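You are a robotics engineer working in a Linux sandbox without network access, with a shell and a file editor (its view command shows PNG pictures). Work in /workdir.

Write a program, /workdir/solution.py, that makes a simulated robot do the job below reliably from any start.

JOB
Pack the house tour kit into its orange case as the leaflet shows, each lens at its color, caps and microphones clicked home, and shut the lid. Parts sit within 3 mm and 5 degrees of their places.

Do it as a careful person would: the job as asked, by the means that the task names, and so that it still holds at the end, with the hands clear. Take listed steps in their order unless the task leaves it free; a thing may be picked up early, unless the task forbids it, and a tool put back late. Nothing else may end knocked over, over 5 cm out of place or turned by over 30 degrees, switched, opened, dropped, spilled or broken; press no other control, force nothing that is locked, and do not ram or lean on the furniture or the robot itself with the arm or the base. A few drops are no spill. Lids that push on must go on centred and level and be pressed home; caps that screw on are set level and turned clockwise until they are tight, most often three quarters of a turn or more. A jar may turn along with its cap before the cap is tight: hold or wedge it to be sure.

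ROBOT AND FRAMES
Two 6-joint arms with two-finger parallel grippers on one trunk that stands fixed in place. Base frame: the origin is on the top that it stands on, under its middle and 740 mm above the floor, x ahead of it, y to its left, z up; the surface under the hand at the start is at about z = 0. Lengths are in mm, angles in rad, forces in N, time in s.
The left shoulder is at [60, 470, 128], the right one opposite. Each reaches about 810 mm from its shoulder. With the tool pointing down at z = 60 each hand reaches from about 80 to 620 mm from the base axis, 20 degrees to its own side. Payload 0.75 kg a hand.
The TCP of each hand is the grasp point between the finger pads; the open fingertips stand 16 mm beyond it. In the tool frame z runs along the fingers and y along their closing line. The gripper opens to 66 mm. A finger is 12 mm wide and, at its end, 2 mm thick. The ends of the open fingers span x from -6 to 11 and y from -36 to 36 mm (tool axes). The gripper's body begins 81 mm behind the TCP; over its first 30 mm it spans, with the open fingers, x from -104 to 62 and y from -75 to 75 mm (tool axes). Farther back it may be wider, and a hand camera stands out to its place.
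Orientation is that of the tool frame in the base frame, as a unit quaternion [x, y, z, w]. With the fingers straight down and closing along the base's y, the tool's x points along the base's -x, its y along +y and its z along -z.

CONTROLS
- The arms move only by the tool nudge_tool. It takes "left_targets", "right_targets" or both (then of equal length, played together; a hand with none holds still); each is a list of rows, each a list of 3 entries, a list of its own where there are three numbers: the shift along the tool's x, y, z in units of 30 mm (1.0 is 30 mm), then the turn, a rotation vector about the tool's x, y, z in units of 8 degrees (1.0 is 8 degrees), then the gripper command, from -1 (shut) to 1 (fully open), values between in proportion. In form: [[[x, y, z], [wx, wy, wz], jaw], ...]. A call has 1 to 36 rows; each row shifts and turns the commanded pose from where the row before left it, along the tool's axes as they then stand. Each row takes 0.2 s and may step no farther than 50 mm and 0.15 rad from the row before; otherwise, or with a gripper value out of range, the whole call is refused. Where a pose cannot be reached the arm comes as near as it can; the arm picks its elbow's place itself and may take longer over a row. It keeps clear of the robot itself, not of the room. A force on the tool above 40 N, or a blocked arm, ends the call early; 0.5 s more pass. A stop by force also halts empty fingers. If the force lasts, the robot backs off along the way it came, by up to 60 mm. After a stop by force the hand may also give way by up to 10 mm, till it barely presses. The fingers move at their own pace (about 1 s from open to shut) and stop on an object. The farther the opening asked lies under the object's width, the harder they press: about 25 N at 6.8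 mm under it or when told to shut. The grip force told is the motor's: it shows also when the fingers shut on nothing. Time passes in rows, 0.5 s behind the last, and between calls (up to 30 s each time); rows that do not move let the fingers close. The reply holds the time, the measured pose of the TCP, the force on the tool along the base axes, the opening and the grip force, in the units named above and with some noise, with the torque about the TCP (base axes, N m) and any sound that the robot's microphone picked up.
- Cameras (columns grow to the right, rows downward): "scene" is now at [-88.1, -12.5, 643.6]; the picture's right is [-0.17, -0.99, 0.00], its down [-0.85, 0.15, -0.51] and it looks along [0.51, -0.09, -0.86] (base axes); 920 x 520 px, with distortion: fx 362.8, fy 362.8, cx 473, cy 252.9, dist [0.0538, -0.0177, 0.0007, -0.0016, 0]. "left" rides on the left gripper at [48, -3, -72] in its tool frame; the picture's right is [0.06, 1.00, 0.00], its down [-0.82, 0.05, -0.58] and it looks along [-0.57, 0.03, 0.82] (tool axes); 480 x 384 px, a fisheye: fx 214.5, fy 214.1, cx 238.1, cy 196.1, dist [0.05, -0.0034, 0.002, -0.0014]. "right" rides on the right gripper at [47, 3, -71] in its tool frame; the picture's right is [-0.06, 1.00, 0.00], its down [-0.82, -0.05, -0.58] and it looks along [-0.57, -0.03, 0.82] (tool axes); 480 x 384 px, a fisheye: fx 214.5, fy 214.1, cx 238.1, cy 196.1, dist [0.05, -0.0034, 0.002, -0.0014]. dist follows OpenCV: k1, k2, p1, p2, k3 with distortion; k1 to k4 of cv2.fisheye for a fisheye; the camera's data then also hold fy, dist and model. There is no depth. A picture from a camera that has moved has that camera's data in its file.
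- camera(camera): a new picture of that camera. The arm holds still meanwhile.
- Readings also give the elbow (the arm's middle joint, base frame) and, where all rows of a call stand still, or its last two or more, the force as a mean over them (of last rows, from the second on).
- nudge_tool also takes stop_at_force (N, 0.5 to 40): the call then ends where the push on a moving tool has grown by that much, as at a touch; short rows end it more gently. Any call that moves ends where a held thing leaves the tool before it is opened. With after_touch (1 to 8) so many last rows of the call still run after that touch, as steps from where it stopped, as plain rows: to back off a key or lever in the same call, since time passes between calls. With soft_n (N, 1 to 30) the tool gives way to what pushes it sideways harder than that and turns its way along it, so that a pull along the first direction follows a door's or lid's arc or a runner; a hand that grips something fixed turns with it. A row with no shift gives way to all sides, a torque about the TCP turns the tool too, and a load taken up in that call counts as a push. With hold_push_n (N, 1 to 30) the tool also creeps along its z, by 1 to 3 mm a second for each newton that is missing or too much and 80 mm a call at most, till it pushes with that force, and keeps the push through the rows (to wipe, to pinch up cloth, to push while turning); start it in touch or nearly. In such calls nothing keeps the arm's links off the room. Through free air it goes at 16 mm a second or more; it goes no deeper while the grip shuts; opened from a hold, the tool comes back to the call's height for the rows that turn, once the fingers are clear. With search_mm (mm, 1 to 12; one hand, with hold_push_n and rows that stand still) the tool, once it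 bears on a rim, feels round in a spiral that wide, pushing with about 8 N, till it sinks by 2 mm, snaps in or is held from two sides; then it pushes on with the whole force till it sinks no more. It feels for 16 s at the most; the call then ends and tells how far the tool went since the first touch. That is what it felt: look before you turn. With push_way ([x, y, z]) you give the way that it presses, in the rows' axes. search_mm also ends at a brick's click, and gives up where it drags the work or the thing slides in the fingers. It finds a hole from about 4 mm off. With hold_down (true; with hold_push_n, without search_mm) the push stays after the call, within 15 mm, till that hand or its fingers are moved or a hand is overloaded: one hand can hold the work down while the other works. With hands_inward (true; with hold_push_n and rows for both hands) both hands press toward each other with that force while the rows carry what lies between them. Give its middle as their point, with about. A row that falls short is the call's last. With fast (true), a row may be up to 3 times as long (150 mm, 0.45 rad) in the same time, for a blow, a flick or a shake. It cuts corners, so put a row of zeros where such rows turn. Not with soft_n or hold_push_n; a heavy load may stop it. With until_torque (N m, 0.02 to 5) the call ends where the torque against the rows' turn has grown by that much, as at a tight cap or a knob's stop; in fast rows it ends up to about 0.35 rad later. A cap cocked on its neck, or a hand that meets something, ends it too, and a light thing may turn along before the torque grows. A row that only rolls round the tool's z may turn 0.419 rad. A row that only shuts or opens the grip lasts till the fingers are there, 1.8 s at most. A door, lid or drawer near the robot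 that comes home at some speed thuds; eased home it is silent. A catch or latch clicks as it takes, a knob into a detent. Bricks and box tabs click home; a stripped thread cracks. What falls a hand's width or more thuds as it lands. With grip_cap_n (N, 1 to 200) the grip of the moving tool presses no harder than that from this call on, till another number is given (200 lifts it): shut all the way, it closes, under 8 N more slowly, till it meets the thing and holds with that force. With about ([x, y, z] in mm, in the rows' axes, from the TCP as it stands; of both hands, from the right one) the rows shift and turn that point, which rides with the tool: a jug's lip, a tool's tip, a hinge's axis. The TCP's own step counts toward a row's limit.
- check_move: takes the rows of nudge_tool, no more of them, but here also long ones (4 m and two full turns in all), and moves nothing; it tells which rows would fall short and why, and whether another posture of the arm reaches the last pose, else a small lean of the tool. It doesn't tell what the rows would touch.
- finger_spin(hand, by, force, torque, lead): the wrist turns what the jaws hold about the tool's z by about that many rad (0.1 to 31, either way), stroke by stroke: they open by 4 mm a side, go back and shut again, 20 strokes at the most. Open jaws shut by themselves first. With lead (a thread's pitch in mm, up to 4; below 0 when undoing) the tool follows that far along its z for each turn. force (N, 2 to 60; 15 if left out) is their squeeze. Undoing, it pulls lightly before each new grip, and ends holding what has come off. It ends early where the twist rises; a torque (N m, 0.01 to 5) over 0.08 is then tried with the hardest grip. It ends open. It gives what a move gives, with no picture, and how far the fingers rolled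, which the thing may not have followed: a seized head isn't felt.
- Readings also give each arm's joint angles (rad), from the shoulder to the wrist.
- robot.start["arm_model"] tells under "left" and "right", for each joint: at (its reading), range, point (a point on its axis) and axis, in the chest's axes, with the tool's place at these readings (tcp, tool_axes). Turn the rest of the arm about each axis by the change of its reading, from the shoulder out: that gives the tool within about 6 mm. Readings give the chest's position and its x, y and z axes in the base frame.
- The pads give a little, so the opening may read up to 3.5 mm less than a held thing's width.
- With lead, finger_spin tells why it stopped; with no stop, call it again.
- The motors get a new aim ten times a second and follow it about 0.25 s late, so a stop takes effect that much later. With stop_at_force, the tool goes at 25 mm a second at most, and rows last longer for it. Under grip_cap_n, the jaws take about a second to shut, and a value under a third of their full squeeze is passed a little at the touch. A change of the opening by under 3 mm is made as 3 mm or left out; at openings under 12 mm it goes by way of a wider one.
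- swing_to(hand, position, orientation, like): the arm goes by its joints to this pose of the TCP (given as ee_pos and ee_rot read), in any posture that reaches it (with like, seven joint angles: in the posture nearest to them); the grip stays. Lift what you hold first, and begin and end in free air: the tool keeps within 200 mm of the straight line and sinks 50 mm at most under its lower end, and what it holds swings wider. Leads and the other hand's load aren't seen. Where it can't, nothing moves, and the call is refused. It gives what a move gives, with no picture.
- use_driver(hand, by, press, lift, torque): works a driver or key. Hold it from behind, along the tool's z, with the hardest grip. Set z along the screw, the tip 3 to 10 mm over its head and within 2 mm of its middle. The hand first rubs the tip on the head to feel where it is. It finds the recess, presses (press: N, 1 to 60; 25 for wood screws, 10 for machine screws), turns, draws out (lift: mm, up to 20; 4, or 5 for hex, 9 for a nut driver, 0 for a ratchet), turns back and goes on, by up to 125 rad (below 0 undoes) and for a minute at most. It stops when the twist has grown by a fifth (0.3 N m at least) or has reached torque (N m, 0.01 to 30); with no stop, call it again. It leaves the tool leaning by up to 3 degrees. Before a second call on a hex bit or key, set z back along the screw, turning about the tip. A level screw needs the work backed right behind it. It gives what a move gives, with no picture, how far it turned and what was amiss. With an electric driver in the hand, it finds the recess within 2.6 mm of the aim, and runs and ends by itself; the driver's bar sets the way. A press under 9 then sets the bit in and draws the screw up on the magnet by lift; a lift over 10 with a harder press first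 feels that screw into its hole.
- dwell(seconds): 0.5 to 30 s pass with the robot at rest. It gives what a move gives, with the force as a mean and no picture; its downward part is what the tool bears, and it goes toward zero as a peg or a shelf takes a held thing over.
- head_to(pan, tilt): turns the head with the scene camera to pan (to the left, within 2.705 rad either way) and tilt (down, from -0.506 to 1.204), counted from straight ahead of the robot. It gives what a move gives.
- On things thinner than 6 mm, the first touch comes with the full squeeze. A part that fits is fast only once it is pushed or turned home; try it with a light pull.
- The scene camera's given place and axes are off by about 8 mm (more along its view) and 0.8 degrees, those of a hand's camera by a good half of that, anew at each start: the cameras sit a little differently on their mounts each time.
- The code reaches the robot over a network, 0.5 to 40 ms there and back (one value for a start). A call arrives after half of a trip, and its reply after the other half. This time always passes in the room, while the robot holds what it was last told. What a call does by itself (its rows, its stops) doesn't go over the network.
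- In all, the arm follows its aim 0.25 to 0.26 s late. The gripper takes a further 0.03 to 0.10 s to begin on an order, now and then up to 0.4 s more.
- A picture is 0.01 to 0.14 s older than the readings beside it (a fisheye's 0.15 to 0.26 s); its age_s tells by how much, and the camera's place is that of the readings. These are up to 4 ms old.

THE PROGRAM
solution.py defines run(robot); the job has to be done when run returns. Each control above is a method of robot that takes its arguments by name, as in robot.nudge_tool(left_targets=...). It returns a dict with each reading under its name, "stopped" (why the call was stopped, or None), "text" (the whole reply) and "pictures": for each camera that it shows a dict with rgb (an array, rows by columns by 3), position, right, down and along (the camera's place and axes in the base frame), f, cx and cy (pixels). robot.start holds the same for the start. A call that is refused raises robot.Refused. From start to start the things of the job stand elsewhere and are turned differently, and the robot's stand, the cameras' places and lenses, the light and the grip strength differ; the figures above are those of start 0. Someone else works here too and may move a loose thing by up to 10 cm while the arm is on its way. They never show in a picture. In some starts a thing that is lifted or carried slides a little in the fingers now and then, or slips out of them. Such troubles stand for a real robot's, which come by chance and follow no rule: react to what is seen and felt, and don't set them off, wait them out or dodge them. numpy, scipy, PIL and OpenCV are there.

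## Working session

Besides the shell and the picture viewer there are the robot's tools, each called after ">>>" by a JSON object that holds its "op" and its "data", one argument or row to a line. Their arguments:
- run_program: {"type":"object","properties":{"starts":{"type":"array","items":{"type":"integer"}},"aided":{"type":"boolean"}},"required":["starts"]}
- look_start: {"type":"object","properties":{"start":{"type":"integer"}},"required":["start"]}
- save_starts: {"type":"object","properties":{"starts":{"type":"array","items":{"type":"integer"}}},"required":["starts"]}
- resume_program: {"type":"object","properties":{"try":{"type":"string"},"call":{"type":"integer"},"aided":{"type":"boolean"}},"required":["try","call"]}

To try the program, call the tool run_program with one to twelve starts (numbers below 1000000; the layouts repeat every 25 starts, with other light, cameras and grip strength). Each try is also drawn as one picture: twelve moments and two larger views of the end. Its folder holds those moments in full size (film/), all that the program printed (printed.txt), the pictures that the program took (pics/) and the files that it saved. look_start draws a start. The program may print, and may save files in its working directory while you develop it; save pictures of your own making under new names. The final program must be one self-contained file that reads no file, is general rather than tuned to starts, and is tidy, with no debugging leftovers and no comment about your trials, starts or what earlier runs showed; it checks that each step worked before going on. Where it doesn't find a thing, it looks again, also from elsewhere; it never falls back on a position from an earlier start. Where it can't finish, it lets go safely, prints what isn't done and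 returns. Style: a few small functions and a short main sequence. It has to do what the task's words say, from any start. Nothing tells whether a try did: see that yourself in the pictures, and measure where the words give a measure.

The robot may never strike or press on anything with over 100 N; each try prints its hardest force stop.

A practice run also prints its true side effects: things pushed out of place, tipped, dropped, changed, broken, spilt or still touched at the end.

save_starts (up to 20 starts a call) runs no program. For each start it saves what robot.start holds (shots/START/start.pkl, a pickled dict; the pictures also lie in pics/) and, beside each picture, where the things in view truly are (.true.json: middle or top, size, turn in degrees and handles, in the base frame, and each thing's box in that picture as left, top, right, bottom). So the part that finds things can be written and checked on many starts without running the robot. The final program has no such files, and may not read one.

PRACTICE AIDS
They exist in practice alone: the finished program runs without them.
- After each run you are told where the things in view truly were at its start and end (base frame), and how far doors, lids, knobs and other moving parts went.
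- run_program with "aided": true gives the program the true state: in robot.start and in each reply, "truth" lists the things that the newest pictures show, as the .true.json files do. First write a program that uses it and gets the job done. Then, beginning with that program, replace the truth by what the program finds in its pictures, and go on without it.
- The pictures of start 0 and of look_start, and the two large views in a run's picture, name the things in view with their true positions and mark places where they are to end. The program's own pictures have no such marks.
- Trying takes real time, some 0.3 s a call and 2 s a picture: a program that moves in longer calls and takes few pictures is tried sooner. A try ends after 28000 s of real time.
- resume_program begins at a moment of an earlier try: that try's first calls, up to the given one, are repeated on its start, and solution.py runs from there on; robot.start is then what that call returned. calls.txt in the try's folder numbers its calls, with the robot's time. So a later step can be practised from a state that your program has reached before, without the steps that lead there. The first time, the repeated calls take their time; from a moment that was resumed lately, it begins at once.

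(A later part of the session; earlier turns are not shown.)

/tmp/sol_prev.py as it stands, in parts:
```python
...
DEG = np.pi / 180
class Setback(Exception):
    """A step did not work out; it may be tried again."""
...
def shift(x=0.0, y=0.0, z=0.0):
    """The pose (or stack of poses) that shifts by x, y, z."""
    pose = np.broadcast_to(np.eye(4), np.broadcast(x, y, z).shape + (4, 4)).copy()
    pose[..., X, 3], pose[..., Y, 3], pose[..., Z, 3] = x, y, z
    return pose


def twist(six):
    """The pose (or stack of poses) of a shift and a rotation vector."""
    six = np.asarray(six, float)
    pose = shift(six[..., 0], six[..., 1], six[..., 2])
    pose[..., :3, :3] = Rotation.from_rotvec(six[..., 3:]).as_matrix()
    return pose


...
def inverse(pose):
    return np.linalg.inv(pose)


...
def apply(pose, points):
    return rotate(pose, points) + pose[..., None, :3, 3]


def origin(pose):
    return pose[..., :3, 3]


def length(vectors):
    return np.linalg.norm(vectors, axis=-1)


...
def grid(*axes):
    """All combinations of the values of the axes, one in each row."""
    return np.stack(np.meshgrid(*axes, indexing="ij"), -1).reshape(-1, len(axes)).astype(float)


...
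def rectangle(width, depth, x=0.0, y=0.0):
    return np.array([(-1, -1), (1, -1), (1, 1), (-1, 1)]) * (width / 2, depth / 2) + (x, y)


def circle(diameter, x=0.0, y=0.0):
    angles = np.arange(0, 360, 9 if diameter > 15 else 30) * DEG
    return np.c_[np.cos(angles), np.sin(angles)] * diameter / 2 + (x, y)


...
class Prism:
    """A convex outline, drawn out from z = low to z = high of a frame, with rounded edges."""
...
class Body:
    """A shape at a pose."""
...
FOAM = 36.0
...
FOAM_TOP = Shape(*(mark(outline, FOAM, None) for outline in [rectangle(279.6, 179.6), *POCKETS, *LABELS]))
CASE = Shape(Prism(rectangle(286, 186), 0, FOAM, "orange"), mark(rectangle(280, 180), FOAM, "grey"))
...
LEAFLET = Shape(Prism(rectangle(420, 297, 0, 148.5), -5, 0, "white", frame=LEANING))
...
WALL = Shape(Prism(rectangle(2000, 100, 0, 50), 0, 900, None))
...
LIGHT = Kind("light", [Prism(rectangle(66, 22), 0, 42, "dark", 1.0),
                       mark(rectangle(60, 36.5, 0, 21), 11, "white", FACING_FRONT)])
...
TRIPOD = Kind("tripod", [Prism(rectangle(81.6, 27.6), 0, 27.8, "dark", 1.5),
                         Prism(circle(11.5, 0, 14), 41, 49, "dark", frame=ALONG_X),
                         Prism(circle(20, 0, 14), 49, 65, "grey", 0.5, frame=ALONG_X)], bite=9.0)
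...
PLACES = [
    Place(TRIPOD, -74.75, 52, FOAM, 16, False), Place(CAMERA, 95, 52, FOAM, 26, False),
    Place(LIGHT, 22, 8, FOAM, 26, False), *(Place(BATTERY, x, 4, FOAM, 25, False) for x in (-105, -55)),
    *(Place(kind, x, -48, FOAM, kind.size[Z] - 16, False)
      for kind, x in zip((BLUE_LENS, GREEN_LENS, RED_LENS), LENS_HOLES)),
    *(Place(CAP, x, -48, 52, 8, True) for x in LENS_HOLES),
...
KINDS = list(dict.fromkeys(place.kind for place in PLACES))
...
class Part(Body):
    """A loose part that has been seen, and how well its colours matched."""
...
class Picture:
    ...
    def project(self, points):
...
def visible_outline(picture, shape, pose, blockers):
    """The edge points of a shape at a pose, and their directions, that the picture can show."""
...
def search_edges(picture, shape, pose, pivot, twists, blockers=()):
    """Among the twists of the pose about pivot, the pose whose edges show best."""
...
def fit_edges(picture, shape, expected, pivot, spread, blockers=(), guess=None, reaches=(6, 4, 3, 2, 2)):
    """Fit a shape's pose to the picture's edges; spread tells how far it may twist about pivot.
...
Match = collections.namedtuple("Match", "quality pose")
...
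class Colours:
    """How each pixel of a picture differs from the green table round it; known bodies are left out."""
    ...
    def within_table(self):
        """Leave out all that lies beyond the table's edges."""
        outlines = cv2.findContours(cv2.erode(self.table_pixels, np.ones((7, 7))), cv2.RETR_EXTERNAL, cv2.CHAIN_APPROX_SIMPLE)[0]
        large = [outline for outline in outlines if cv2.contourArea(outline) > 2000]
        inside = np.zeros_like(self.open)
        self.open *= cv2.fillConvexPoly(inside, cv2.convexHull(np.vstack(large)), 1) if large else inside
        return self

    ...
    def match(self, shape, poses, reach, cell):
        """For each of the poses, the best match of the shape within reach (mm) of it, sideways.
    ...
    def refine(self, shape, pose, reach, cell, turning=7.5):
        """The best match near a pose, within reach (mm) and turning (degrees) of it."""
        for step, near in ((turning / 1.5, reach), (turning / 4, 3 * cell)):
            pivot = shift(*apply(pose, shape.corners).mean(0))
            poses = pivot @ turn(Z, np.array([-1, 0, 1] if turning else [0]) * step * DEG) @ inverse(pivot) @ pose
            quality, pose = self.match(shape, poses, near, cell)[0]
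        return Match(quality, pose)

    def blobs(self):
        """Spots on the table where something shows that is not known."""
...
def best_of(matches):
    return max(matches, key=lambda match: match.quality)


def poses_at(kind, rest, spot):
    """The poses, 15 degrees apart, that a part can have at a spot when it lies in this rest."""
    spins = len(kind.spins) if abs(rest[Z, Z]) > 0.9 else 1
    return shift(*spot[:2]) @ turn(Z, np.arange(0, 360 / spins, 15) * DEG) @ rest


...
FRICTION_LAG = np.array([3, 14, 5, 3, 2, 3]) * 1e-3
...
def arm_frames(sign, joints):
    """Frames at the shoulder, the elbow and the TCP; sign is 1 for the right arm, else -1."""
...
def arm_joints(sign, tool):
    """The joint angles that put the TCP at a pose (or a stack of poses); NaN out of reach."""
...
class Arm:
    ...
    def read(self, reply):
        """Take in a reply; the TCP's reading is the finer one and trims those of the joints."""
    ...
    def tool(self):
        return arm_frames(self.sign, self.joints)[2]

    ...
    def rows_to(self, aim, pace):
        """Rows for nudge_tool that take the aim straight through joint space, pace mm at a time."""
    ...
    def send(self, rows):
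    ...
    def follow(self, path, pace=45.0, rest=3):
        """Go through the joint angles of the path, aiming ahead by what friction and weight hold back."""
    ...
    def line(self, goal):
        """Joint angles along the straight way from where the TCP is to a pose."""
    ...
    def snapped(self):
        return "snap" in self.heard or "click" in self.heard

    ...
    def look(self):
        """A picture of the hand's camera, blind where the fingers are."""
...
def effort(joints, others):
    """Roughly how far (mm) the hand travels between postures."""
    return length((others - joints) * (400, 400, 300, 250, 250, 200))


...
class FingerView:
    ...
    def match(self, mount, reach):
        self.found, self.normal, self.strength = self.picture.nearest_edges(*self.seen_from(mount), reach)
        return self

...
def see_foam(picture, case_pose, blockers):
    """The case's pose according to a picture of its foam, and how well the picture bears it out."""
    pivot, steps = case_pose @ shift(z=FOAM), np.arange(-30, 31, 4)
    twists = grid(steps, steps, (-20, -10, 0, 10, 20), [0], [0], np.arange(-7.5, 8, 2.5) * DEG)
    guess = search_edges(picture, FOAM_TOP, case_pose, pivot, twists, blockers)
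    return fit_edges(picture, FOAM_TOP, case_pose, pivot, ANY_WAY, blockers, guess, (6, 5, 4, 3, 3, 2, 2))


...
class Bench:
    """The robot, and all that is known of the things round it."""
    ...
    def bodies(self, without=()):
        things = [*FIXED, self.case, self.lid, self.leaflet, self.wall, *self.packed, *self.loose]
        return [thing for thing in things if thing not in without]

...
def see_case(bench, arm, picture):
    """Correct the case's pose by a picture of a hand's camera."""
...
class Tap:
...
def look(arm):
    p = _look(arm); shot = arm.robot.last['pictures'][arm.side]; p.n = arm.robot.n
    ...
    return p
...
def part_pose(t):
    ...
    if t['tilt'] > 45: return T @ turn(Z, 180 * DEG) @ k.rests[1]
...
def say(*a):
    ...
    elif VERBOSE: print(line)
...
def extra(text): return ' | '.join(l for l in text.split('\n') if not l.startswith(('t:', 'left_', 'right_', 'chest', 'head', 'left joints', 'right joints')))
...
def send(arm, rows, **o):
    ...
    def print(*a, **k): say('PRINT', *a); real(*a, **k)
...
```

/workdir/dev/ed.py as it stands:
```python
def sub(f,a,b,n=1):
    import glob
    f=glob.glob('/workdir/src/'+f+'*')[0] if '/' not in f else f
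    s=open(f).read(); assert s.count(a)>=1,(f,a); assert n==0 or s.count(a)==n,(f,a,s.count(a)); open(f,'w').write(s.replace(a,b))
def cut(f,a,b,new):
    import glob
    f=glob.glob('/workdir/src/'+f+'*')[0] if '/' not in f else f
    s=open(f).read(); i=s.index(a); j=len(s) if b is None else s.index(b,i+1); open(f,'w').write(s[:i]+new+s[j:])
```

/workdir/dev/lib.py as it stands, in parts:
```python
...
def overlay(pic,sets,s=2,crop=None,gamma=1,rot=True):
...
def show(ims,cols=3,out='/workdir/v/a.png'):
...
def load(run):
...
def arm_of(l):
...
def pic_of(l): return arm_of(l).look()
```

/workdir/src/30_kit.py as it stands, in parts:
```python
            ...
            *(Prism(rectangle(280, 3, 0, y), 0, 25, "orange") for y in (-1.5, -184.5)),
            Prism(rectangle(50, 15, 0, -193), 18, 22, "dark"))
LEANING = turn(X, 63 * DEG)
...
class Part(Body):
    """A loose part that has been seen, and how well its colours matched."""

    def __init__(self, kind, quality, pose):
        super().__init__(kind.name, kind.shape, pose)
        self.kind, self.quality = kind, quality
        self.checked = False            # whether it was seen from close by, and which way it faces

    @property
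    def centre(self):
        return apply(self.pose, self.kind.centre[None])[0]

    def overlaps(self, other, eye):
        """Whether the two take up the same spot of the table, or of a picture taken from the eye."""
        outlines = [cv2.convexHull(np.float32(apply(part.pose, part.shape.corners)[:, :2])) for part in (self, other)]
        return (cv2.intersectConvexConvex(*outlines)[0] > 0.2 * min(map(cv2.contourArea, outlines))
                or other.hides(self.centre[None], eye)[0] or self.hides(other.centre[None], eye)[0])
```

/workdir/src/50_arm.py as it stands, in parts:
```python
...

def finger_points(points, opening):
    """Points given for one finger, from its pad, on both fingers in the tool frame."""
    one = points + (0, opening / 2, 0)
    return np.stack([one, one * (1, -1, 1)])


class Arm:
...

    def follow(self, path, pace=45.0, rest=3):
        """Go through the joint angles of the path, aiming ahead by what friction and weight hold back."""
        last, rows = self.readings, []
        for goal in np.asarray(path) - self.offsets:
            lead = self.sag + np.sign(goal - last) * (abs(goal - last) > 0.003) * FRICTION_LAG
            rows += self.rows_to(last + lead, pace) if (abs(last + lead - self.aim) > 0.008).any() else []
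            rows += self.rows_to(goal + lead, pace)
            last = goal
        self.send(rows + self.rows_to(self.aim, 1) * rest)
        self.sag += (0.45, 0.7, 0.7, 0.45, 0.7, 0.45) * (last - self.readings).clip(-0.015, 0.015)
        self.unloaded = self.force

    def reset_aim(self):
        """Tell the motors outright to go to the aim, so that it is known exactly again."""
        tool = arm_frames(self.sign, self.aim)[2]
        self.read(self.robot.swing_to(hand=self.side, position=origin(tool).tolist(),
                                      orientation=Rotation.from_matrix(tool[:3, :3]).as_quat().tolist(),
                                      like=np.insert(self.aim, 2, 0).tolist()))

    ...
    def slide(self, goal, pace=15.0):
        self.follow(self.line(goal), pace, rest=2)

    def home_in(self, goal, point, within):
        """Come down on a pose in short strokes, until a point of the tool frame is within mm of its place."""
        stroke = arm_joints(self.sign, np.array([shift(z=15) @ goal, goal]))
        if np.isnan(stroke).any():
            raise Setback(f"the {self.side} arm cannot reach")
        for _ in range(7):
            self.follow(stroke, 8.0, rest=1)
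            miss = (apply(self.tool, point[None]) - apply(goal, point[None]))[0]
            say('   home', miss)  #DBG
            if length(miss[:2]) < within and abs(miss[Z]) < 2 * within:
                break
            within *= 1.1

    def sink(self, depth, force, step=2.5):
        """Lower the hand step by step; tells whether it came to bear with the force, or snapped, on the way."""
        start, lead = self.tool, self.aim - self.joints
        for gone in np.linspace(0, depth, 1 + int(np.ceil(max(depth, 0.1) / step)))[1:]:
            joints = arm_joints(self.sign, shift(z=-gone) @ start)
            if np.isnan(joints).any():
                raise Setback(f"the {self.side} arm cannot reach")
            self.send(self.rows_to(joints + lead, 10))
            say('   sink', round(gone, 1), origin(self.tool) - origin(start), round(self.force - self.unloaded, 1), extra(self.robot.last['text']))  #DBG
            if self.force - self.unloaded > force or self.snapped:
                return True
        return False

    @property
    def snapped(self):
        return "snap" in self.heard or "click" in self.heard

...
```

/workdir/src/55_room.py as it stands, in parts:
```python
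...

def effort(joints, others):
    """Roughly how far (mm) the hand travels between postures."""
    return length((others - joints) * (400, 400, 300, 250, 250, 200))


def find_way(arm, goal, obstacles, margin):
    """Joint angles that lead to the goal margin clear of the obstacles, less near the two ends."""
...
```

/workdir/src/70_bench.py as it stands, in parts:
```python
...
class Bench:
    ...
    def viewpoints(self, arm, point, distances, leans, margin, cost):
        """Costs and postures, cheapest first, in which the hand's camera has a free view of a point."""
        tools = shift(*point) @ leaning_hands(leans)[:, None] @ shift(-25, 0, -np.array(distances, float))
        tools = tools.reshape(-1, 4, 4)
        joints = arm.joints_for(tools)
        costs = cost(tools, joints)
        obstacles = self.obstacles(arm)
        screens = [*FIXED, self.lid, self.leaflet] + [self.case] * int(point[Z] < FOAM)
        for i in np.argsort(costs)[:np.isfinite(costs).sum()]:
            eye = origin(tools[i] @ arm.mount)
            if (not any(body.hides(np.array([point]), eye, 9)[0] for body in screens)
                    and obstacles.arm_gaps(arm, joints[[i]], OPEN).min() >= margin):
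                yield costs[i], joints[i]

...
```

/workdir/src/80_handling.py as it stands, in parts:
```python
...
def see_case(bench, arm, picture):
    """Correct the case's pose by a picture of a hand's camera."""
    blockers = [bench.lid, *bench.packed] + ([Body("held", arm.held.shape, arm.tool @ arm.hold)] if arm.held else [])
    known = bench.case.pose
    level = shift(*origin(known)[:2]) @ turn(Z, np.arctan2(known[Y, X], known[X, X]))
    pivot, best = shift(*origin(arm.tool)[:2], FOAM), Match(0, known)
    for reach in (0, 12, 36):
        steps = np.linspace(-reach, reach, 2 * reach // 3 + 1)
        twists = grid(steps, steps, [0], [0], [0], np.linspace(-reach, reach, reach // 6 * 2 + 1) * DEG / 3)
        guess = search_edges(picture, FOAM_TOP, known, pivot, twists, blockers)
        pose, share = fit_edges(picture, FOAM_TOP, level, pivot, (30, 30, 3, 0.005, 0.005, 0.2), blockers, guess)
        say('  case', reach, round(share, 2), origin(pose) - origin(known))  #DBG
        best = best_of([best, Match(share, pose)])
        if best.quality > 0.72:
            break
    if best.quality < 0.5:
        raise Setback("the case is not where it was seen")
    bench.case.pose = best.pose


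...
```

>>> {"op": "run_program", "data": {
  "starts": [7,18],
  "aided": true
}}

```text
start 7: the program ran to its end; ended at 102 s after 79 calls; force stops 0; side effects: none; picture: runs/020_start7/film.png
truly, at the start (base frame, mm): orange kit case middle [345.0, 24.0, 18.0], turned -89.0 degrees; blue lens middle [76.0, 257.0, 17.0], turned 142.0 degrees; green lens middle [158.0, 310.0, 15.0], turned -98.0 degrees; red lens middle [115.0, 121.0, 21.0], turned 171.0 degrees; microphone charger middle [338.0, -425.0, 13.0], turned -55.0 degrees; camera battery middle [487.0, -295.0, 20.0], turned -2.0 degrees; camera battery middle [212.0, -108.0, 20.0], turned -155.0 degrees; video light middle [249.0, -210.0, 21.0], turned -178.0 degrees; tour camera middle [325.0, -258.0, 21.0], turned -6.0 degrees; folded tripod middle [399.0, 384.0, 14.0], turned 85.0 degrees; lens cap middle [265.0, 220.0, 6.0], turned 173.0 degrees; lens cap middle [341.0, 288.0, 6.0], turned -72.0 degrees; lens cap middle [255.0, 389.0, 6.0], turned 15.0 degrees; clip microphone middle [132.0, -299.0, 7.0], turned -93.0 degrees; clip microphone middle [219.0, -400.0, 7.0], turned 100.0 degrees; kit case lid middle [484.0, 26.0, 122.0], turned to 105.0 degrees (shut 0.0, open 105.0)
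truly, at the end (base frame, mm): orange kit case middle [345.0, 24.0, 18.0], turned -89.0 degrees; blue lens middle [76.0, 257.0, 17.0], turned 142.0 degrees; green lens middle [158.0, 310.0, 15.0], turned -98.0 degrees; red lens middle [115.0, 121.0, 21.0], turned 171.0 degrees; microphone charger middle [338.0, -425.0, 13.0], turned -55.0 degrees; camera battery middle [487.0, -295.0, 20.0], turned -2.0 degrees; camera battery middle [212.0, -108.0, 20.0], turned -155.0 degrees; video light middle [249.0, -210.0, 21.0], turned -178.0 degrees; tour camera middle [325.0, -258.0, 21.0], turned -6.0 degrees; folded tripod middle [399.0, 384.0, 14.0], turned 85.0 degrees; lens cap middle [265.0, 220.0, 6.0], turned 173.0 degrees; lens cap middle [341.0, 288.0, 6.0], turned -72.0 degrees; lens cap middle [255.0, 389.0, 6.0], turned 15.0 degrees; clip microphone middle [132.0, -299.0, 7.0], turned -93.0 degrees; clip microphone middle [219.0, -400.0, 7.0], turned 100.0 degrees; kit case lid middle [484.0, 26.0, 122.0], turned to 105.0 degrees (shut 0.0, open 105.0)
truly, parts that move: kit case lid turns from 0 (shut) to 105 (open) degrees: 105 at the start, 105 to 105 on the way, 105 at the end
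  r = _umath_linalg.det(a, signature=signature)
alg/_linalg.py", line 1862, in svd
    u, s, vh = gufunc(a, signature=signature)
               ~~~~~~^^^^^^^^^^^^^^^^^^^^^^^^
    raise LinAlgError("SVD did not converge")
numpy.linalg.LinAlgError: SVD did not converge

79 calls 102 s 133 real 1 cpu

start 18: the program ran to its end; ended at 101 s after 79 calls; force stops 0; side effects: none; picture: runs/020_start18/film.png
truly, at the start (base frame, mm): orange kit case middle [351.0, -35.0, 18.0], turned -95.0 degrees; blue lens middle [190.0, 285.0, 17.0], turned 144.0 degrees; green lens middle [322.0, 384.0, 15.0], turned -74.0 degrees; red lens middle [138.0, 107.0, 21.0], turned -22.0 degrees; microphone charger middle [187.0, -60.0, 13.0], turned -46.0 degrees; camera battery middle [316.0, -223.0, 20.0], turned -32.0 degrees; camera battery middle [212.0, -202.0, 20.0], turned -1.0 degrees; video light middle [175.0, -373.0, 21.0], turned -150.0 degrees; tour camera middle [489.0, -313.0, 21.0], turned -113.0 degrees; folded tripod middle [463.0, 363.0, 14.0], turned -88.0 degrees; lens cap middle [258.0, 181.0, 6.0], turned -102.0 degrees; lens cap middle [384.0, 157.0, 6.0], turned 48.0 degrees; lens cap middle [292.0, 308.0, 6.0], turned -67.0 degrees; clip microphone middle [282.0, -302.0, 7.0], turned -42.0 degrees; clip microphone middle [339.0, -296.0, 7.0], turned 162.0 degrees; kit case lid middle [489.0, -47.0, 122.0], turned to 105.0 degrees (shut 0.0, open 105.0)
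truly, at the end (base frame, mm): orange kit case middle [351.0, -35.0, 18.0], turned -95.0 degrees; blue lens middle [190.0, 285.0, 17.0], turned 144.0 degrees; green lens middle [322.0, 384.0, 15.0], turned -74.0 degrees; red lens middle [138.0, 107.0, 21.0], turned -22.0 degrees; microphone charger middle [187.0, -60.0, 13.0], turned -46.0 degrees; camera battery middle [316.0, -223.0, 20.0], turned -32.0 degrees; camera battery middle [212.0, -202.0, 20.0], turned -1.0 degrees; video light middle [175.0, -373.0, 21.0], turned -150.0 degrees; tour camera middle [489.0, -313.0, 21.0], turned -113.0 degrees; folded tripod middle [463.0, 363.0, 14.0], turned -88.0 degrees; lens cap middle [258.0, 181.0, 6.0], turned -102.0 degrees; lens cap middle [384.0, 157.0, 6.0], turned 48.0 degrees; lens cap middle [292.0, 308.0, 6.0], turned -67.0 degrees; clip microphone middle [282.0, -302.0, 7.0], turned -42.0 degrees; clip microphone middle [339.0, -296.0, 7.0], turned 162.0 degrees; kit case lid middle [489.0, -47.0, 122.0], turned to 105.0 degrees (shut 0.0, open 105.0)
truly, parts that move: kit case lid turns from 0 (shut) to 105 (open) degrees: 105 at the start, 105 to 105 on the way, 105 at the end
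  r = _umath_linalg.det(a, signature=signature)
alg/_linalg.py", line 1862, in svd
    u, s, vh = gufunc(a, signature=signature)
               ~~~~~~^^^^^^^^^^^^^^^^^^^^^^^^
    raise LinAlgError("SVD did not converge")
numpy.linalg.LinAlgError: SVD did not converge

79 calls 101 s 130 real 1 cpu
```

```bash
cd /workdir; cat > dev/j3.py <<'E'
exec(open('/workdir/dev/all.py').read())
for run in sys.argv[1:]:
    L=load(run); A=[l for l in L if l['kind']=='aim'][2:]; i=0
    P=lambda q:origin(arm_frames(1,q)[2])
    for name in ('P0','P1','P2','P3'):
        E=[];S=[]
        for rep in range(7):
            a=A[i]; i+=1; E.append(np.r_[(a['aim']-a['q'])*1e3,P(a['q'])])
            if rep>3: S.append([P(b['q'])-P(a['q']) for b in A[i:i+4]]); i+=4
        E=np.array(E); print(name,'lag',E[1:,:5].mean(0).round(0),'sd',E[1:,:5].std(0).round(1),'pos sd',E[1:,6:].std(0).round(2),'sink',' '.join(str(x) for x in np.array(S)[:,:,2].round(1)),'lat',length(np.array(S)[:,:,:2]).max(1).round(1))
E
python3 dev/j3.py 020_start7 020_start18
```

```text
P0 lag [ -1. -21.  -5.   1.   3.] sd [0.5 1.6 1.7 0.9 1.2] pos sd [0.16 0.2  1.01] sink [-2.1 -4.  -5.3 -7.1] [-1.5 -3.4 -5.2 -7.2] [ 0.  -2.  -3.7 -6. ] lat [0.6 0.5 0.5]
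P1 lag [ -1. -17.   5.  -0. -10.] sd [0.1 0.3 1.2 0.1 1.1] pos sd [0.12 0.08 0.4 ] sink [-2.3 -5.2 -6.7 -9.4] [-1.1 -4.1 -6.6 -8.2] [-1.8 -4.5 -6.2 -9.1] lat [0.4 0.6 0.6]
P2 lag [  1. -16.   7.  -2.  -9.] sd [0.3 0.2 1.4 0.2 0.9] pos sd [0.2  0.12 0.47] sink [-1.8 -4.1 -6.  -8.7] [-1.4 -4.1 -5.6 -7.8] [-1.7 -4.2 -5.9 -9.1] lat [0.5 0.3 0.3]
P3 lag [  2. -17.  10.  -3.  -9.] sd [0.9 0.2 1.4 0.9 1.3] pos sd [0.32 0.2  0.48] sink [-2.  -3.8 -6.8 -7.5] [-1.8 -3.7 -7.  -8. ] [-1.7 -3.4 -5.9 -7.8] lat [0.4 0.6 0.7]
P0 lag [ -2. -23.  -5.  -1.  -1.] sd [0.8 2.2 3.3 0.7 2.4] pos sd [0.3  0.45 0.61] sink [-0.  -3.  -4.4 -7. ] [-1.3 -3.4 -5.  -5.9] [-1.5 -2.6 -5.6 -6.7] lat [0.6 0.3 0.5]
P1 lag [ -1. -16.  -2.  -1.  -2.] sd [0.1 0.8 1.8 0.  1.1] pos sd [0.21 0.27 0.52] sink [-1.8 -4.2 -4.5 -8. ] [-0.2 -2.7 -5.5 -7.7] [-2.  -3.9 -4.9 -7.5] lat [0.6 0.6 0.4]
P2 lag [ -2. -14.  -1.  -1.  -3.] sd [0.3 0.5 2.2 0.7 1.8] pos sd [0.2  0.29 0.77] sink [-3.2 -5.2 -6.3 -7.4] [-1.6 -3.4 -5.7 -7.1] [-1.6 -3.6 -5.4 -7.7] lat [0.8 0.5 0.7]
P3 lag [ -2. -12.   1.  -2.  -4.] sd [0.3 0.3 1.3 0.2 1.1] pos sd [0.13 0.26 0.42] sink [-1.3 -3.9 -6.2 -7.9] [-1.5 -4.2 -6.  -8.1] [-2.2 -3.1 -6.1 -8.2] lat [0.6 0.8 0.4]
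```

```bash
cd /workdir; cat > dev/f1.py <<'E'
exec(open('/workdir/dev/all.py').read())
KN={k.name:k for k in KINDS}
def bench_at(l):
    b=Bench.__new__(Bench); s=l['state']; b.case,b.leaflet,b.wall=Body('case',CASE,s['case']),Body('leaflet',LEAFLET,s['leaflet']),Body('wall',WALL,s['wall']); b.lid_angle=s['lid']; b.loose=[]
    for n,q,p,c in s['loose']: b.loose.append(Part(KN[n],q,p)); b.loose[-1].checked=c
    b.filled=[PLACES[i] for i in s['filled']]; return b
if __name__=='__main__':
    l=[l for l in load(sys.argv[1]) if l['kind']=='pic' and l['n']==int(sys.argv[2])][0]; b=bench_at(l); p=pic_of(l)
    T=[t for t in l['truth'] if t['name']=='video light'][0]; tp=part_pose(T)
    part=min(b.loose,key=lambda q:length(q.centre-T['centre'])); print(part.name,part.quality,part.centre,T); b.loose.remove(part)
    c=Colours(p,b.bodies(),5).within_table()
    for k in (LIGHT,TRIPOD): print(k.name,[round(float(m.quality),2) for m in c.match(k.shape,poses_at(k,k.rests[0],np.array(T['centre'])),30,2.5)[:3]])
    print(c.refine(LIGHT.shape,tp,9,1.5).quality, c.blobs())
    show([overlay(p,[visible_outline(p,LIGHT.shape,tp,[])[0]],s=1.5),overlay(p,[],s=1.5)*0+cv2.resize(np.dstack([length(c.excess)*600*c.open]*3),None,fx=1.5,fy=1.5)[::-1,::-1]],2)
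E
python3 dev/f1.py 019_start18 284
```

```text
light 0.8719789 [ 178.65 -373.39   21.  ] {'name': 'video light', 'centre': [175.0, -373.0, 21.0], 'size': [66.0, 22.0, 42.0], 'yaw': -150.0, 'tilt': 0, 'foot_top_z': [0.0, 42.0]}
light [0.79, 0.78, 0.76]
tripod [0.77, 0.73, 0.73]
0.7983239 [array([ 176., -364.,   12.]), array([ 140., -376.,   12.])]
```

View /workdir/v/a.png

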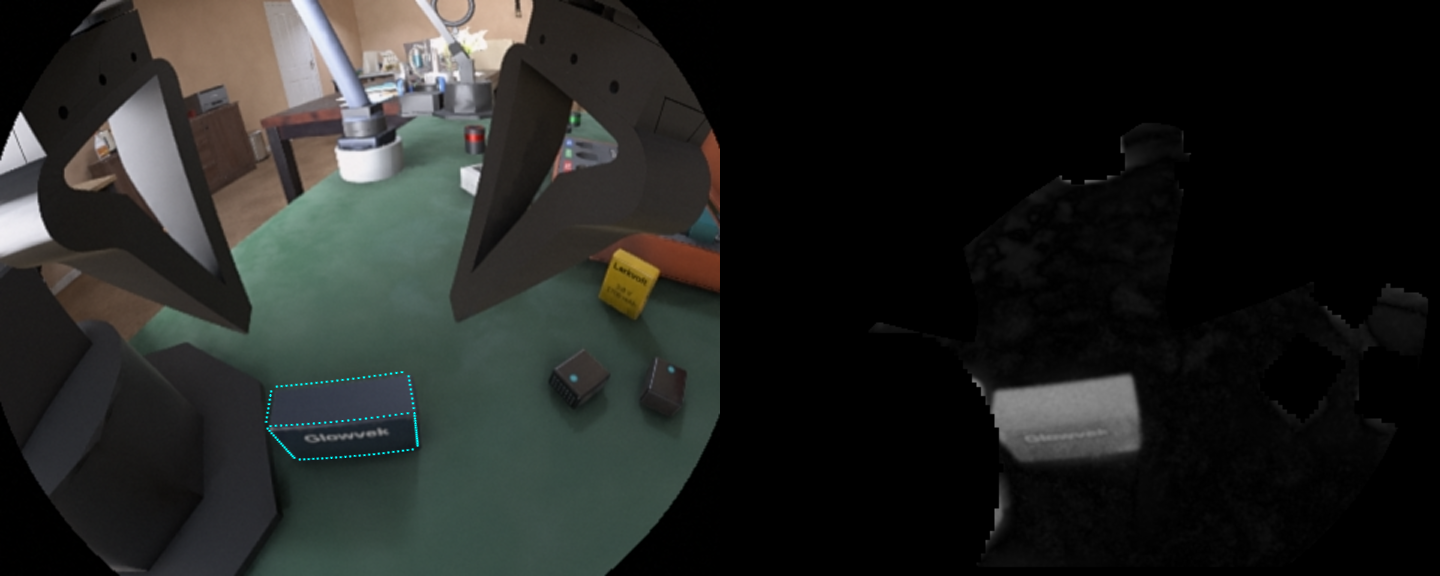

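```bash
cd /workdir; for r in 019_start7 019_start18; do echo $r; n=$(grep -n sweep runs/$r/say.txt | head -1 | cut -d: -f1); tail -n +$n runs/$r/say.txt | cut -c1-200 | tail -42; done
```

```text
019_start7
[1588] sweep 0 7.55 45.0 15.0
[1592] lid 0.54 [-2.2 -2.4 -0.6]
[1593]    home [-2.7 -1.2 -2.5]
[1594]    home [  1.6   2.7 -11.2]
[1595]    home [ 0.3  1.5 -4.3]
[1596]    home [-0.3 -1.1 -0.1]
[1597]    sink 2.5 [-0.2  0.2 -0.1] -0.1 
[1598]    sink 5.0 [-0.2  0.2 -0. ] -1.2 
[1599]    sink 7.4 [-0.2  0.1 -0.2] -0.2 
[1600]    sink 9.9 [-0.3  0.1 -0.2] 2.5 
[1601] tab 0.0
[1604] PRINT Setback: the grip missed the lid's tab
[1606] sweep 0 7.55 45.0 15.0
[1609] lid 0.62 [ 0.7 -5.1 -1.4]
[1610]    home [ 1.9 -1.3  1.1]
[1611]    home [ 2.1 -1.3  1.3]
[1612]    home [ 2.  -1.3  4.2]
[1613]    home [ 1.8 -0.2  4.4]
[1614]    home [-0.4 -1.1  3.4]
[1615]    sink 2.2 [0.6 0.5 1. ] -0.2 
[1616]    sink 4.5 [ 0.9  0.7 -1.7] 0.5 
[1617]    sink 6.7 [ 1.3  0.7 -2. ] 2.2 
[1618]    sink 8.9 [ 1.6  0.6 -1.8] 1.3 
[1619]    sink 11.1 [ 1.9  1.  -2.3] 3.5 
[1620]    sink 13.4 [ 3.   1.9 -2.5] 3.7 
[1621] tab 0.0
[1623] PRINT Setback: the left arm cannot go straight on
[1625] sweep 0 7.55 45.0 15.0
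[1628] lid 0.62 [ 0.4 -4.9 -1.4]
[1629]    home [0.3 0.7 1.6]
[1630]    sink 2.3 [-0.4  0.2  0. ] 2.0 
[1631]    sink 4.6 [ 0.5  0.9 -0.5] 2.0 
[1632]    sink 7.0 [ 0.8  1.1 -3.7] -1.0 
[1633]    sink 9.3 [ 1.1  1.2 -7.5] -0.6 
[1634]    sink 11.6 [  0.9   1.2 -11.7] -1.9 
[1636] tab 59.7
[1639] PRINT Setback: the grip missed the lid's tab
019_start18
[1062] sweep 1 7.74 45.0 15.0
[1065] lid 0.55 [ 0.3 -1.4 -3.3]
[1066]    home [-1.3  0.4 -3. ]
[1067]    home [-1.  -0.9 -1.5]
[1068]    sink 2.1 [-0.   0.3 -1.1] -2.1 
[1070] tab 59.8
[1072] PRINT Setback: the right arm cannot go straight on
[1074] sweep 1 7.74 45.0 15.0
[1077] lid 0.55 [ 0.2 -1.2 -3.2]
[1078]    home [ 0.6 -0.7 -4.4]
[1079]    home [ 0.8  1.2 -1. ]
[1080]    sink 2.3 [ 0.   0.  -2.5] 0.4 
[1082] tab 59.7
[1084] PRINT Setback: the right arm cannot go straight on
[1086] sweep 1 7.74 45.0 15.0
[1089] lid 0.55 [ 0.4 -0.9 -3.3]
[1090]    home [-0.9  1.1 -1.2]
[1091]    sink 2.2 [ 0.5 -0.5 -1.2] -0.5 
[1093] tab 59.8
[1095] PRINT Setback: the right arm cannot go straight on
```

```bash
cd /workdir
cat > /tmp/e.py <<'E'
exec(open('/workdir/dev/ed.py').read())
cut('50','    def follow','    def reset_aim','''    def follow(self, path, pace=45.0, rest=2):
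        """Go through the joint angles of the path, aiming ahead by what friction and weight hold back."""
        last, aims = self.readings, [self.aim]
        for goal in np.asarray(path) - self.offsets:
            lead = self.sag + np.sign(goal - last) * (abs(goal - last) > 0.003) * FRICTION_LAG
            aims += [last + lead] * bool((abs(last + lead - aims[-1]) > 0.008).any()) + [goal + lead]
            last = goal
        way = effort(aims[-2], aims[-1])
        easing = [aims[-1] + (aims[-2] - aims[-1]) * left / way for left in (10, 4, 1.4) if left < 0.8 * way]
        aims = aims[1:-1] + easing + aims[-1:] * (1 + rest)
        self.heard = ""
        self.send([row for aim in aims for row in self.rows_to(aim, pace)])
        self.sag += 0.5 * (last - self.readings).clip(-0.015, 0.015)
        self.unloaded = self.force

''')
sub('50','self.follow(self.line(goal), pace, rest=2)','self.follow(self.line(goal), pace, rest=1)')
cut('50','        for _ in range(7):','    @property\n    def snapped','''        for _ in range(7):
            self.follow(stroke, 12.0, rest=0)
            miss = (apply(self.tool, point[None]) - apply(goal, point[None]))[0]
            say('   home', miss)  #DBG
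            if length(miss[:2]) < within and abs(miss[Z]) < 3:
                break
            within *= 1.1

    def sink(self, height, force, step=2.5):
        """Lower the TCP step by step to a height; tells whether it came to bear with the force, or snapped."""
        start, lead, ordered = self.tool, self.aim - self.joints, 0.0
        while self.tool[Z, 3] > height + 0.8:
            ordered += np.clip(self.tool[Z, 3] - height, 1.2, step)
            joints = arm_joints(self.sign, shift(z=-ordered) @ start)
            if np.isnan(joints).any():
                raise Setback(f"the {self.side} arm cannot reach")
            self.send(self.rows_to(joints + lead, 10))
            say('   sink', round(ordered, 1), origin(self.tool) - origin(start), round(self.force - self.unloaded, 1), extra(self.robot.last['text']))  #DBG
            held_back = ordered - start[Z, 3] + self.tool[Z, 3]
            if self.force - self.unloaded > force or held_back > 8 + force or self.snapped:
                return True
        return False

''')
sub('55','''def effort(joints, others):
    """Roughly how far (mm) the hand travels between postures."""
    return length((others - joints) * (400, 400, 300, 250, 250, 200))


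''','')
sub('50','def finger_points','''def effort(joints, others):
    """Roughly how far (mm) the hand travels between postures."""
    return length((others - joints) * (400, 400, 300, 250, 250, 200))


def finger_points''')
sub('70','int(point[Z] < FOAM)','int(point[Z] < FOAM - 5)')
sub('30','Prism(rectangle(50, 15, 0, -193), 18, 22, "dark")','Prism(rectangle(60, 14, 0, -192.5), 18, 22, "dark")')
cut('80','    pivot, best = shift(*origin(arm.tool)','    if best.quality < 0.5','''    pivot, best = shift(*origin(arm.tool)[:2], FOAM), Match(0, known)
    for reach, step, turns in ((0, 1, [0]), (9, 1.5, (-1.5, 0, 1.5)), (36, 2.5, np.arange(-12, 13, 2))):
        steps = np.arange(-reach, reach + 0.1, step)
        guess = search_edges(picture, FOAM_TOP, known, pivot, grid(steps, steps, [0], [0], [0], np.array(turns) * DEG), blockers)
        pose, share = fit_edges(picture, FOAM_TOP, level, pivot, (30, 30, 3, 0.005, 0.005, 0.2), blockers, guess,
                                (4, 3, 2, 2))
        say('  case', reach, round(share, 2), origin(pose) - origin(known))  #DBG
        best = best_of([best, Match(share, pose)])
        if reach and best.quality > 0.8:
            break
''')
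E
python3 /tmp/e.py; cat > dev/c1.py <<'E'
exec(open('/workdir/dev/f1.py').read().split("if __name__")[0])
from multiprocessing import Pool
def one(l):
    rng=np.random.default_rng(l['n']); b=bench_at(l); a=arm_of(l); p=a.look(); a.held=l['held'] and Part(KN[l['held']],1,None); a.hold=l['hold']; k=b.case.pose; out=[]
    for sd in (0,3,3,12):
        b.case.pose=k@twist(rng.normal(size=6)*(sd,sd,sd and 1,0,0,sd*.004))
        try: see_case(b,a,p); out.append(apply(inverse(b.case.pose),origin(a.tool)[None])[0])
        except Setback: out.append(np.full(3,99))
    blockers = [b.lid, *b.packed] + ([Body("held", a.held.shape, a.tool @ a.hold)] if a.held else [])
    return l['n'],fit_edges(p,FOAM_TOP,b.case.pose,k,(.1,)*3+(1e-4,)*3,blockers,reaches=(2,))[1],abs(np.array(out)-np.median(out,0)).max(1)
S=[l for r in sys.argv[1:] for l in load(r) if l['kind']=='pic' and l['tag']=='line_up'][::3]
with Pool(2) as P: R=P.map(one,S)
E=np.array([r[2] for r in R]); print(len(E),(E>.7).mean(0),np.sort([r[1] for r in R]).round(2)); print([(r[0],round(r[1],2),r[2].round(1)) for r in R if r[2].max()>.7])
E
time OMP_NUM_THREADS=1 python3 dev/c1.py 019_start18 019_start7
```

```text
72 [0.26 0.28 0.28 0.33] [0.14 0.2  0.23 0.28 0.28 0.36 0.56 0.64 0.66 0.68 0.68 0.71 0.73 0.74 0.74 0.76 0.76 0.77 0.77 0.77 0.78 0.78 0.78 0.79 0.79 0.79 0.8  0.8  0.8  0.8  0.81 0.81 0.81 0.81 0.82 0.82 0.83 0.83 0.84
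 0.86 0.86 0.86 0.87 0.87 0.87 0.87 0.87 0.87 0.88 0.88 0.88 0.88 0.88 0.88 0.89 0.89 0.89 0.9  0.92 0.93 0.93 0.93 0.93 0.94 0.95 0.95 0.96 0.96 0.97 0.97 0.98 0.98]
[(664, np.float64(0.77), array([0. , 0. , 0. , 5.7])), (57, np.float64(0.56), array([0. , 0. , 0. , 1.9])), (284, np.float64(0.14), array([  0. ,   0.1,   0. , 192.7])), (418, np.float64(0.83), array([0. , 0.4, 0. , 4.5])), (735, np.float64(0.77), array([2.9, 4.5, 1.2, 1.1])), (747, np.float64(0.81), array([0. , 0. , 0. , 5.4])), (766, np.float64(0.81), array([2.6, 2.5, 2.5, 2.5])), (778, np.float64(0.76), array([2.7, 2.6, 2.6, 2.6])), (795, np.float64(0.78), array([2. , 2.8, 2. , 3.1])), (809, np.float64(0.82), array([0.2, 5.2, 0.3, 0.2])), (826, np.float64(0.76), array([0.7, 0.5, 5.7, 0.5])), (866, np.float64(0.73), array([2.1, 3.4, 3. , 4.3])), (879, np.float64(0.28), array([  2.7,   2.7,   2.7, 147.7])), (900, np.float64(0.66), array([0.9, 0.9, 4.2, 2.9])), (911, np.float64(0.74), array([0.5, 2.5, 0.5, 0.7])), (926, np.float64(0.77), array([0.7, 4.5, 0.6, 0.6])), (938, np.float64(0.71), array([0.1, 5. , 0.1, 0.5])), (953, np.float64(0.79), array([2.6, 2.5, 2.6, 2.5])), (1008, np.float64(0.8), array([2.7, 2.7, 2.7, 2.8])), (1027, np.float64(0.28), array([  2.6,   2.6,   2.6, 146.9])), (1135, np.float64(0.82), array([5.5, 0.1, 0.4, 0.1])), (1150, np.float64(0.64), array([3.6, 1.7, 1.6, 3.2])), (1168, np.float64(0.78), array([2.6, 2.6, 2.6, 2.6])), (1182, np.float64(0.74), array([0.2, 0.2, 3.3, 0.4])), (1201, np.float64(0.8), array([5.1, 0.1, 0. , 0. ])), (1217, np.float64(0.68), array([0. , 0. , 0. , 4.9])), (1234, np.float64(0.81), array([1.4, 2.8, 2.4, 1.4])), (1275, np.float64(0.23), array([  0.1,   0.1,   5.5, 149. ])), (1307, np.float64(0.79), array([2.6, 2.6, 2.6, 2.6])), (1321, np.float64(0.36), array([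  1.3,   1.3,   5. , 145.6])), (1341, np.float64(0.8), array([0.1, 0. , 3.8, 0. ])), (1370, np.float64(0.2), array([  2.5,   2.5,   2.5, 148.3]))]
real	0m29.791s
user	0m50.838s
sys	0m3.867s
```

```bash
cd /workdir; cat > dev/c2.py <<'E'
exec(open('/workdir/dev/f1.py').read().split("if __name__")[0])
ims=[]
for l in load(sys.argv[1]):
    if l['kind']=='pic' and str(l['n']) in sys.argv[2:]:
        rng=np.random.default_rng(l['n']); b=bench_at(l); a=arm_of(l); p=a.look(); a.held=l['held'] and Part(KN[l['held']],1,None); a.hold=l['hold']; k=b.case.pose; VERBOSE=1; sets=[]
        blockers = [b.lid, *b.packed] + ([Body("held", a.held.shape, a.tool @ a.hold)] if a.held else [])
        for d in (0,1):
            b.case.pose=k@shift(d*5); see_case(b,a,p); sets.append(visible_outline(p,FOAM_TOP,b.case.pose,blockers)[0])
        ims.append(overlay(p,sets,s=2.0,gamma=.8)[150:,100:860])
show(ims,2)
E
python3 dev/c2.py 019_start7 766 1168
```

```text
[0]   case 0 0.76 [ 0.3 -0.2 -0.4]
[0]   case 9 0.8 [ 0.4 -5.   0.2]
[0]   case 0 0.8 [0.4 0.  0.2]
[0]   case 9 0.8 [0.4 0.  0.2]
[0]   case 36 0.8 [0.4 0.  0.2]
[0]   case 0 0.79 [0.1 0.3 0.1]
[0]   case 9 0.77 [ 0.2 -0.9  0.1]
[0]   case 36 0.78 [0.1 0.3 0.1]
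[0]   case 0 0.8 [0.2 0.6 0.9]
[0]   case 9 0.8 [0.2 0.6 0.9]
```

View /workdir/v/a.png

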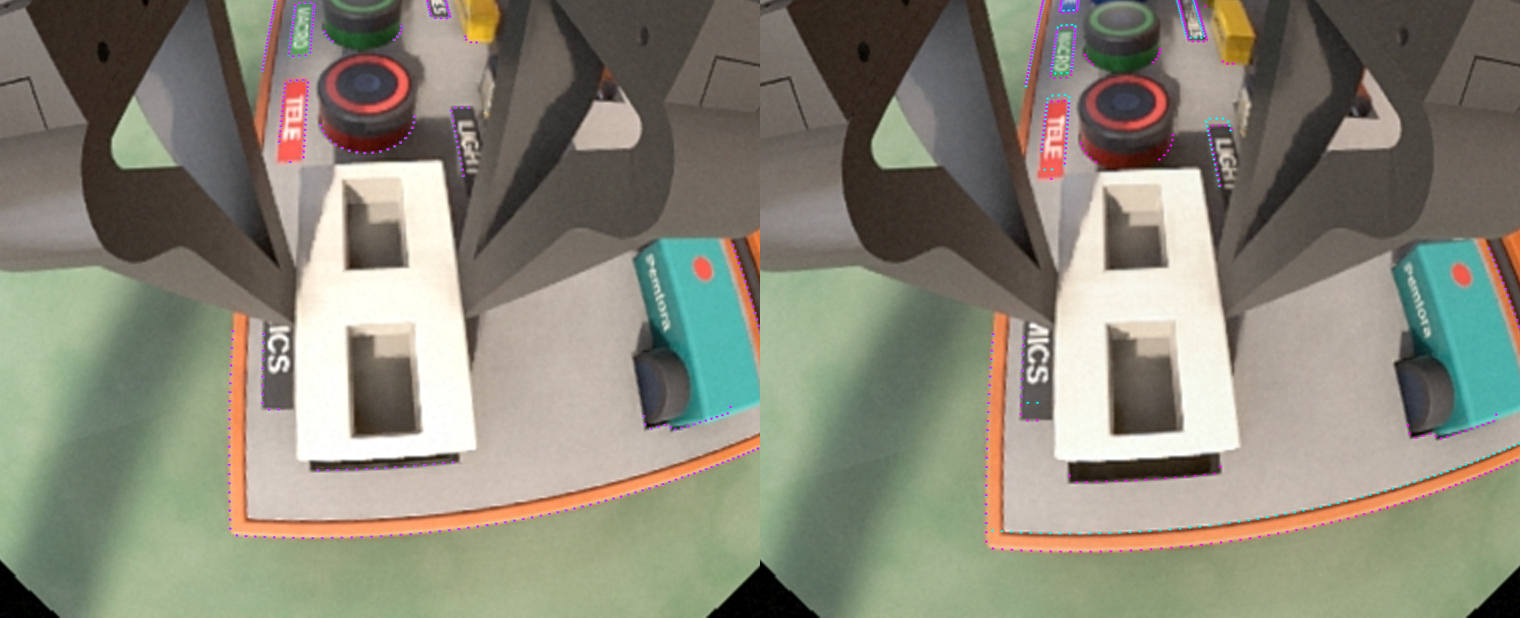

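```bash
cd /workdir; cat > dev/c3.py <<'E'
exec(open('/workdir/dev/f1.py').read().split("if __name__")[0])
print([t for t in LAY[7].values() if 'case' in t['name']])
L=[l for l in load(sys.argv[1]) if l['kind']=='pic' and l['tag']=='calibrate']; ims=[]
for l in (L[3],L[11]):
    b=bench_at(l); p=pic_of(l); pose,sh=see_foam(p,b.case.pose,[b.lid]); print(sh)
    xs,ys=np.arange(-155,155,.25),np.arange(105,-105,-.25); G=np.stack([*np.meshgrid(xs,ys),np.full((len(ys),len(xs)),36.)],-1)
    im=cv2.remap(p.rgb,p.project(apply(pose,G.reshape(-1,3))).reshape(len(ys),len(xs),2).astype(np.float32),None,cv2.INTER_CUBIC).clip(0,255).astype(np.uint8)
    for q in FOAM_TOP.edges[:,:2]: cv2.circle(im,(int((q[0]+155)*4),int((105-q[1])*4)),1,(0,255,255),-1)
    ims.append(im)
show(ims,1)
E
python3 dev/c3.py 019_start7
```

```text
[{'name': 'orange kit case', 'centre': [345.0, 24.0, 18.0], 'size': [280.0, 180.0, 36.0], 'yaw': -89.0, 'tilt': 0, 'foot_top_z': [0.0, 36.0], 'box': [-16, -20, 115, 143]}, {'name': 'kit case lid', 'centre': [484.0, 26.0, 122.0], 'handles': [[507.0, 26.0, 216.0]], 'moves': 'turns', 'axis': [-0.01, 1.0, 0.0], 'pivot': [438.0, 25.0, 36.0], 'now': 105.0, 'shut_open': [0.0, 105.0], 'box': [-19, 101, 74, 213]}]
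0.9159891598899276
0.9193181818153432
```

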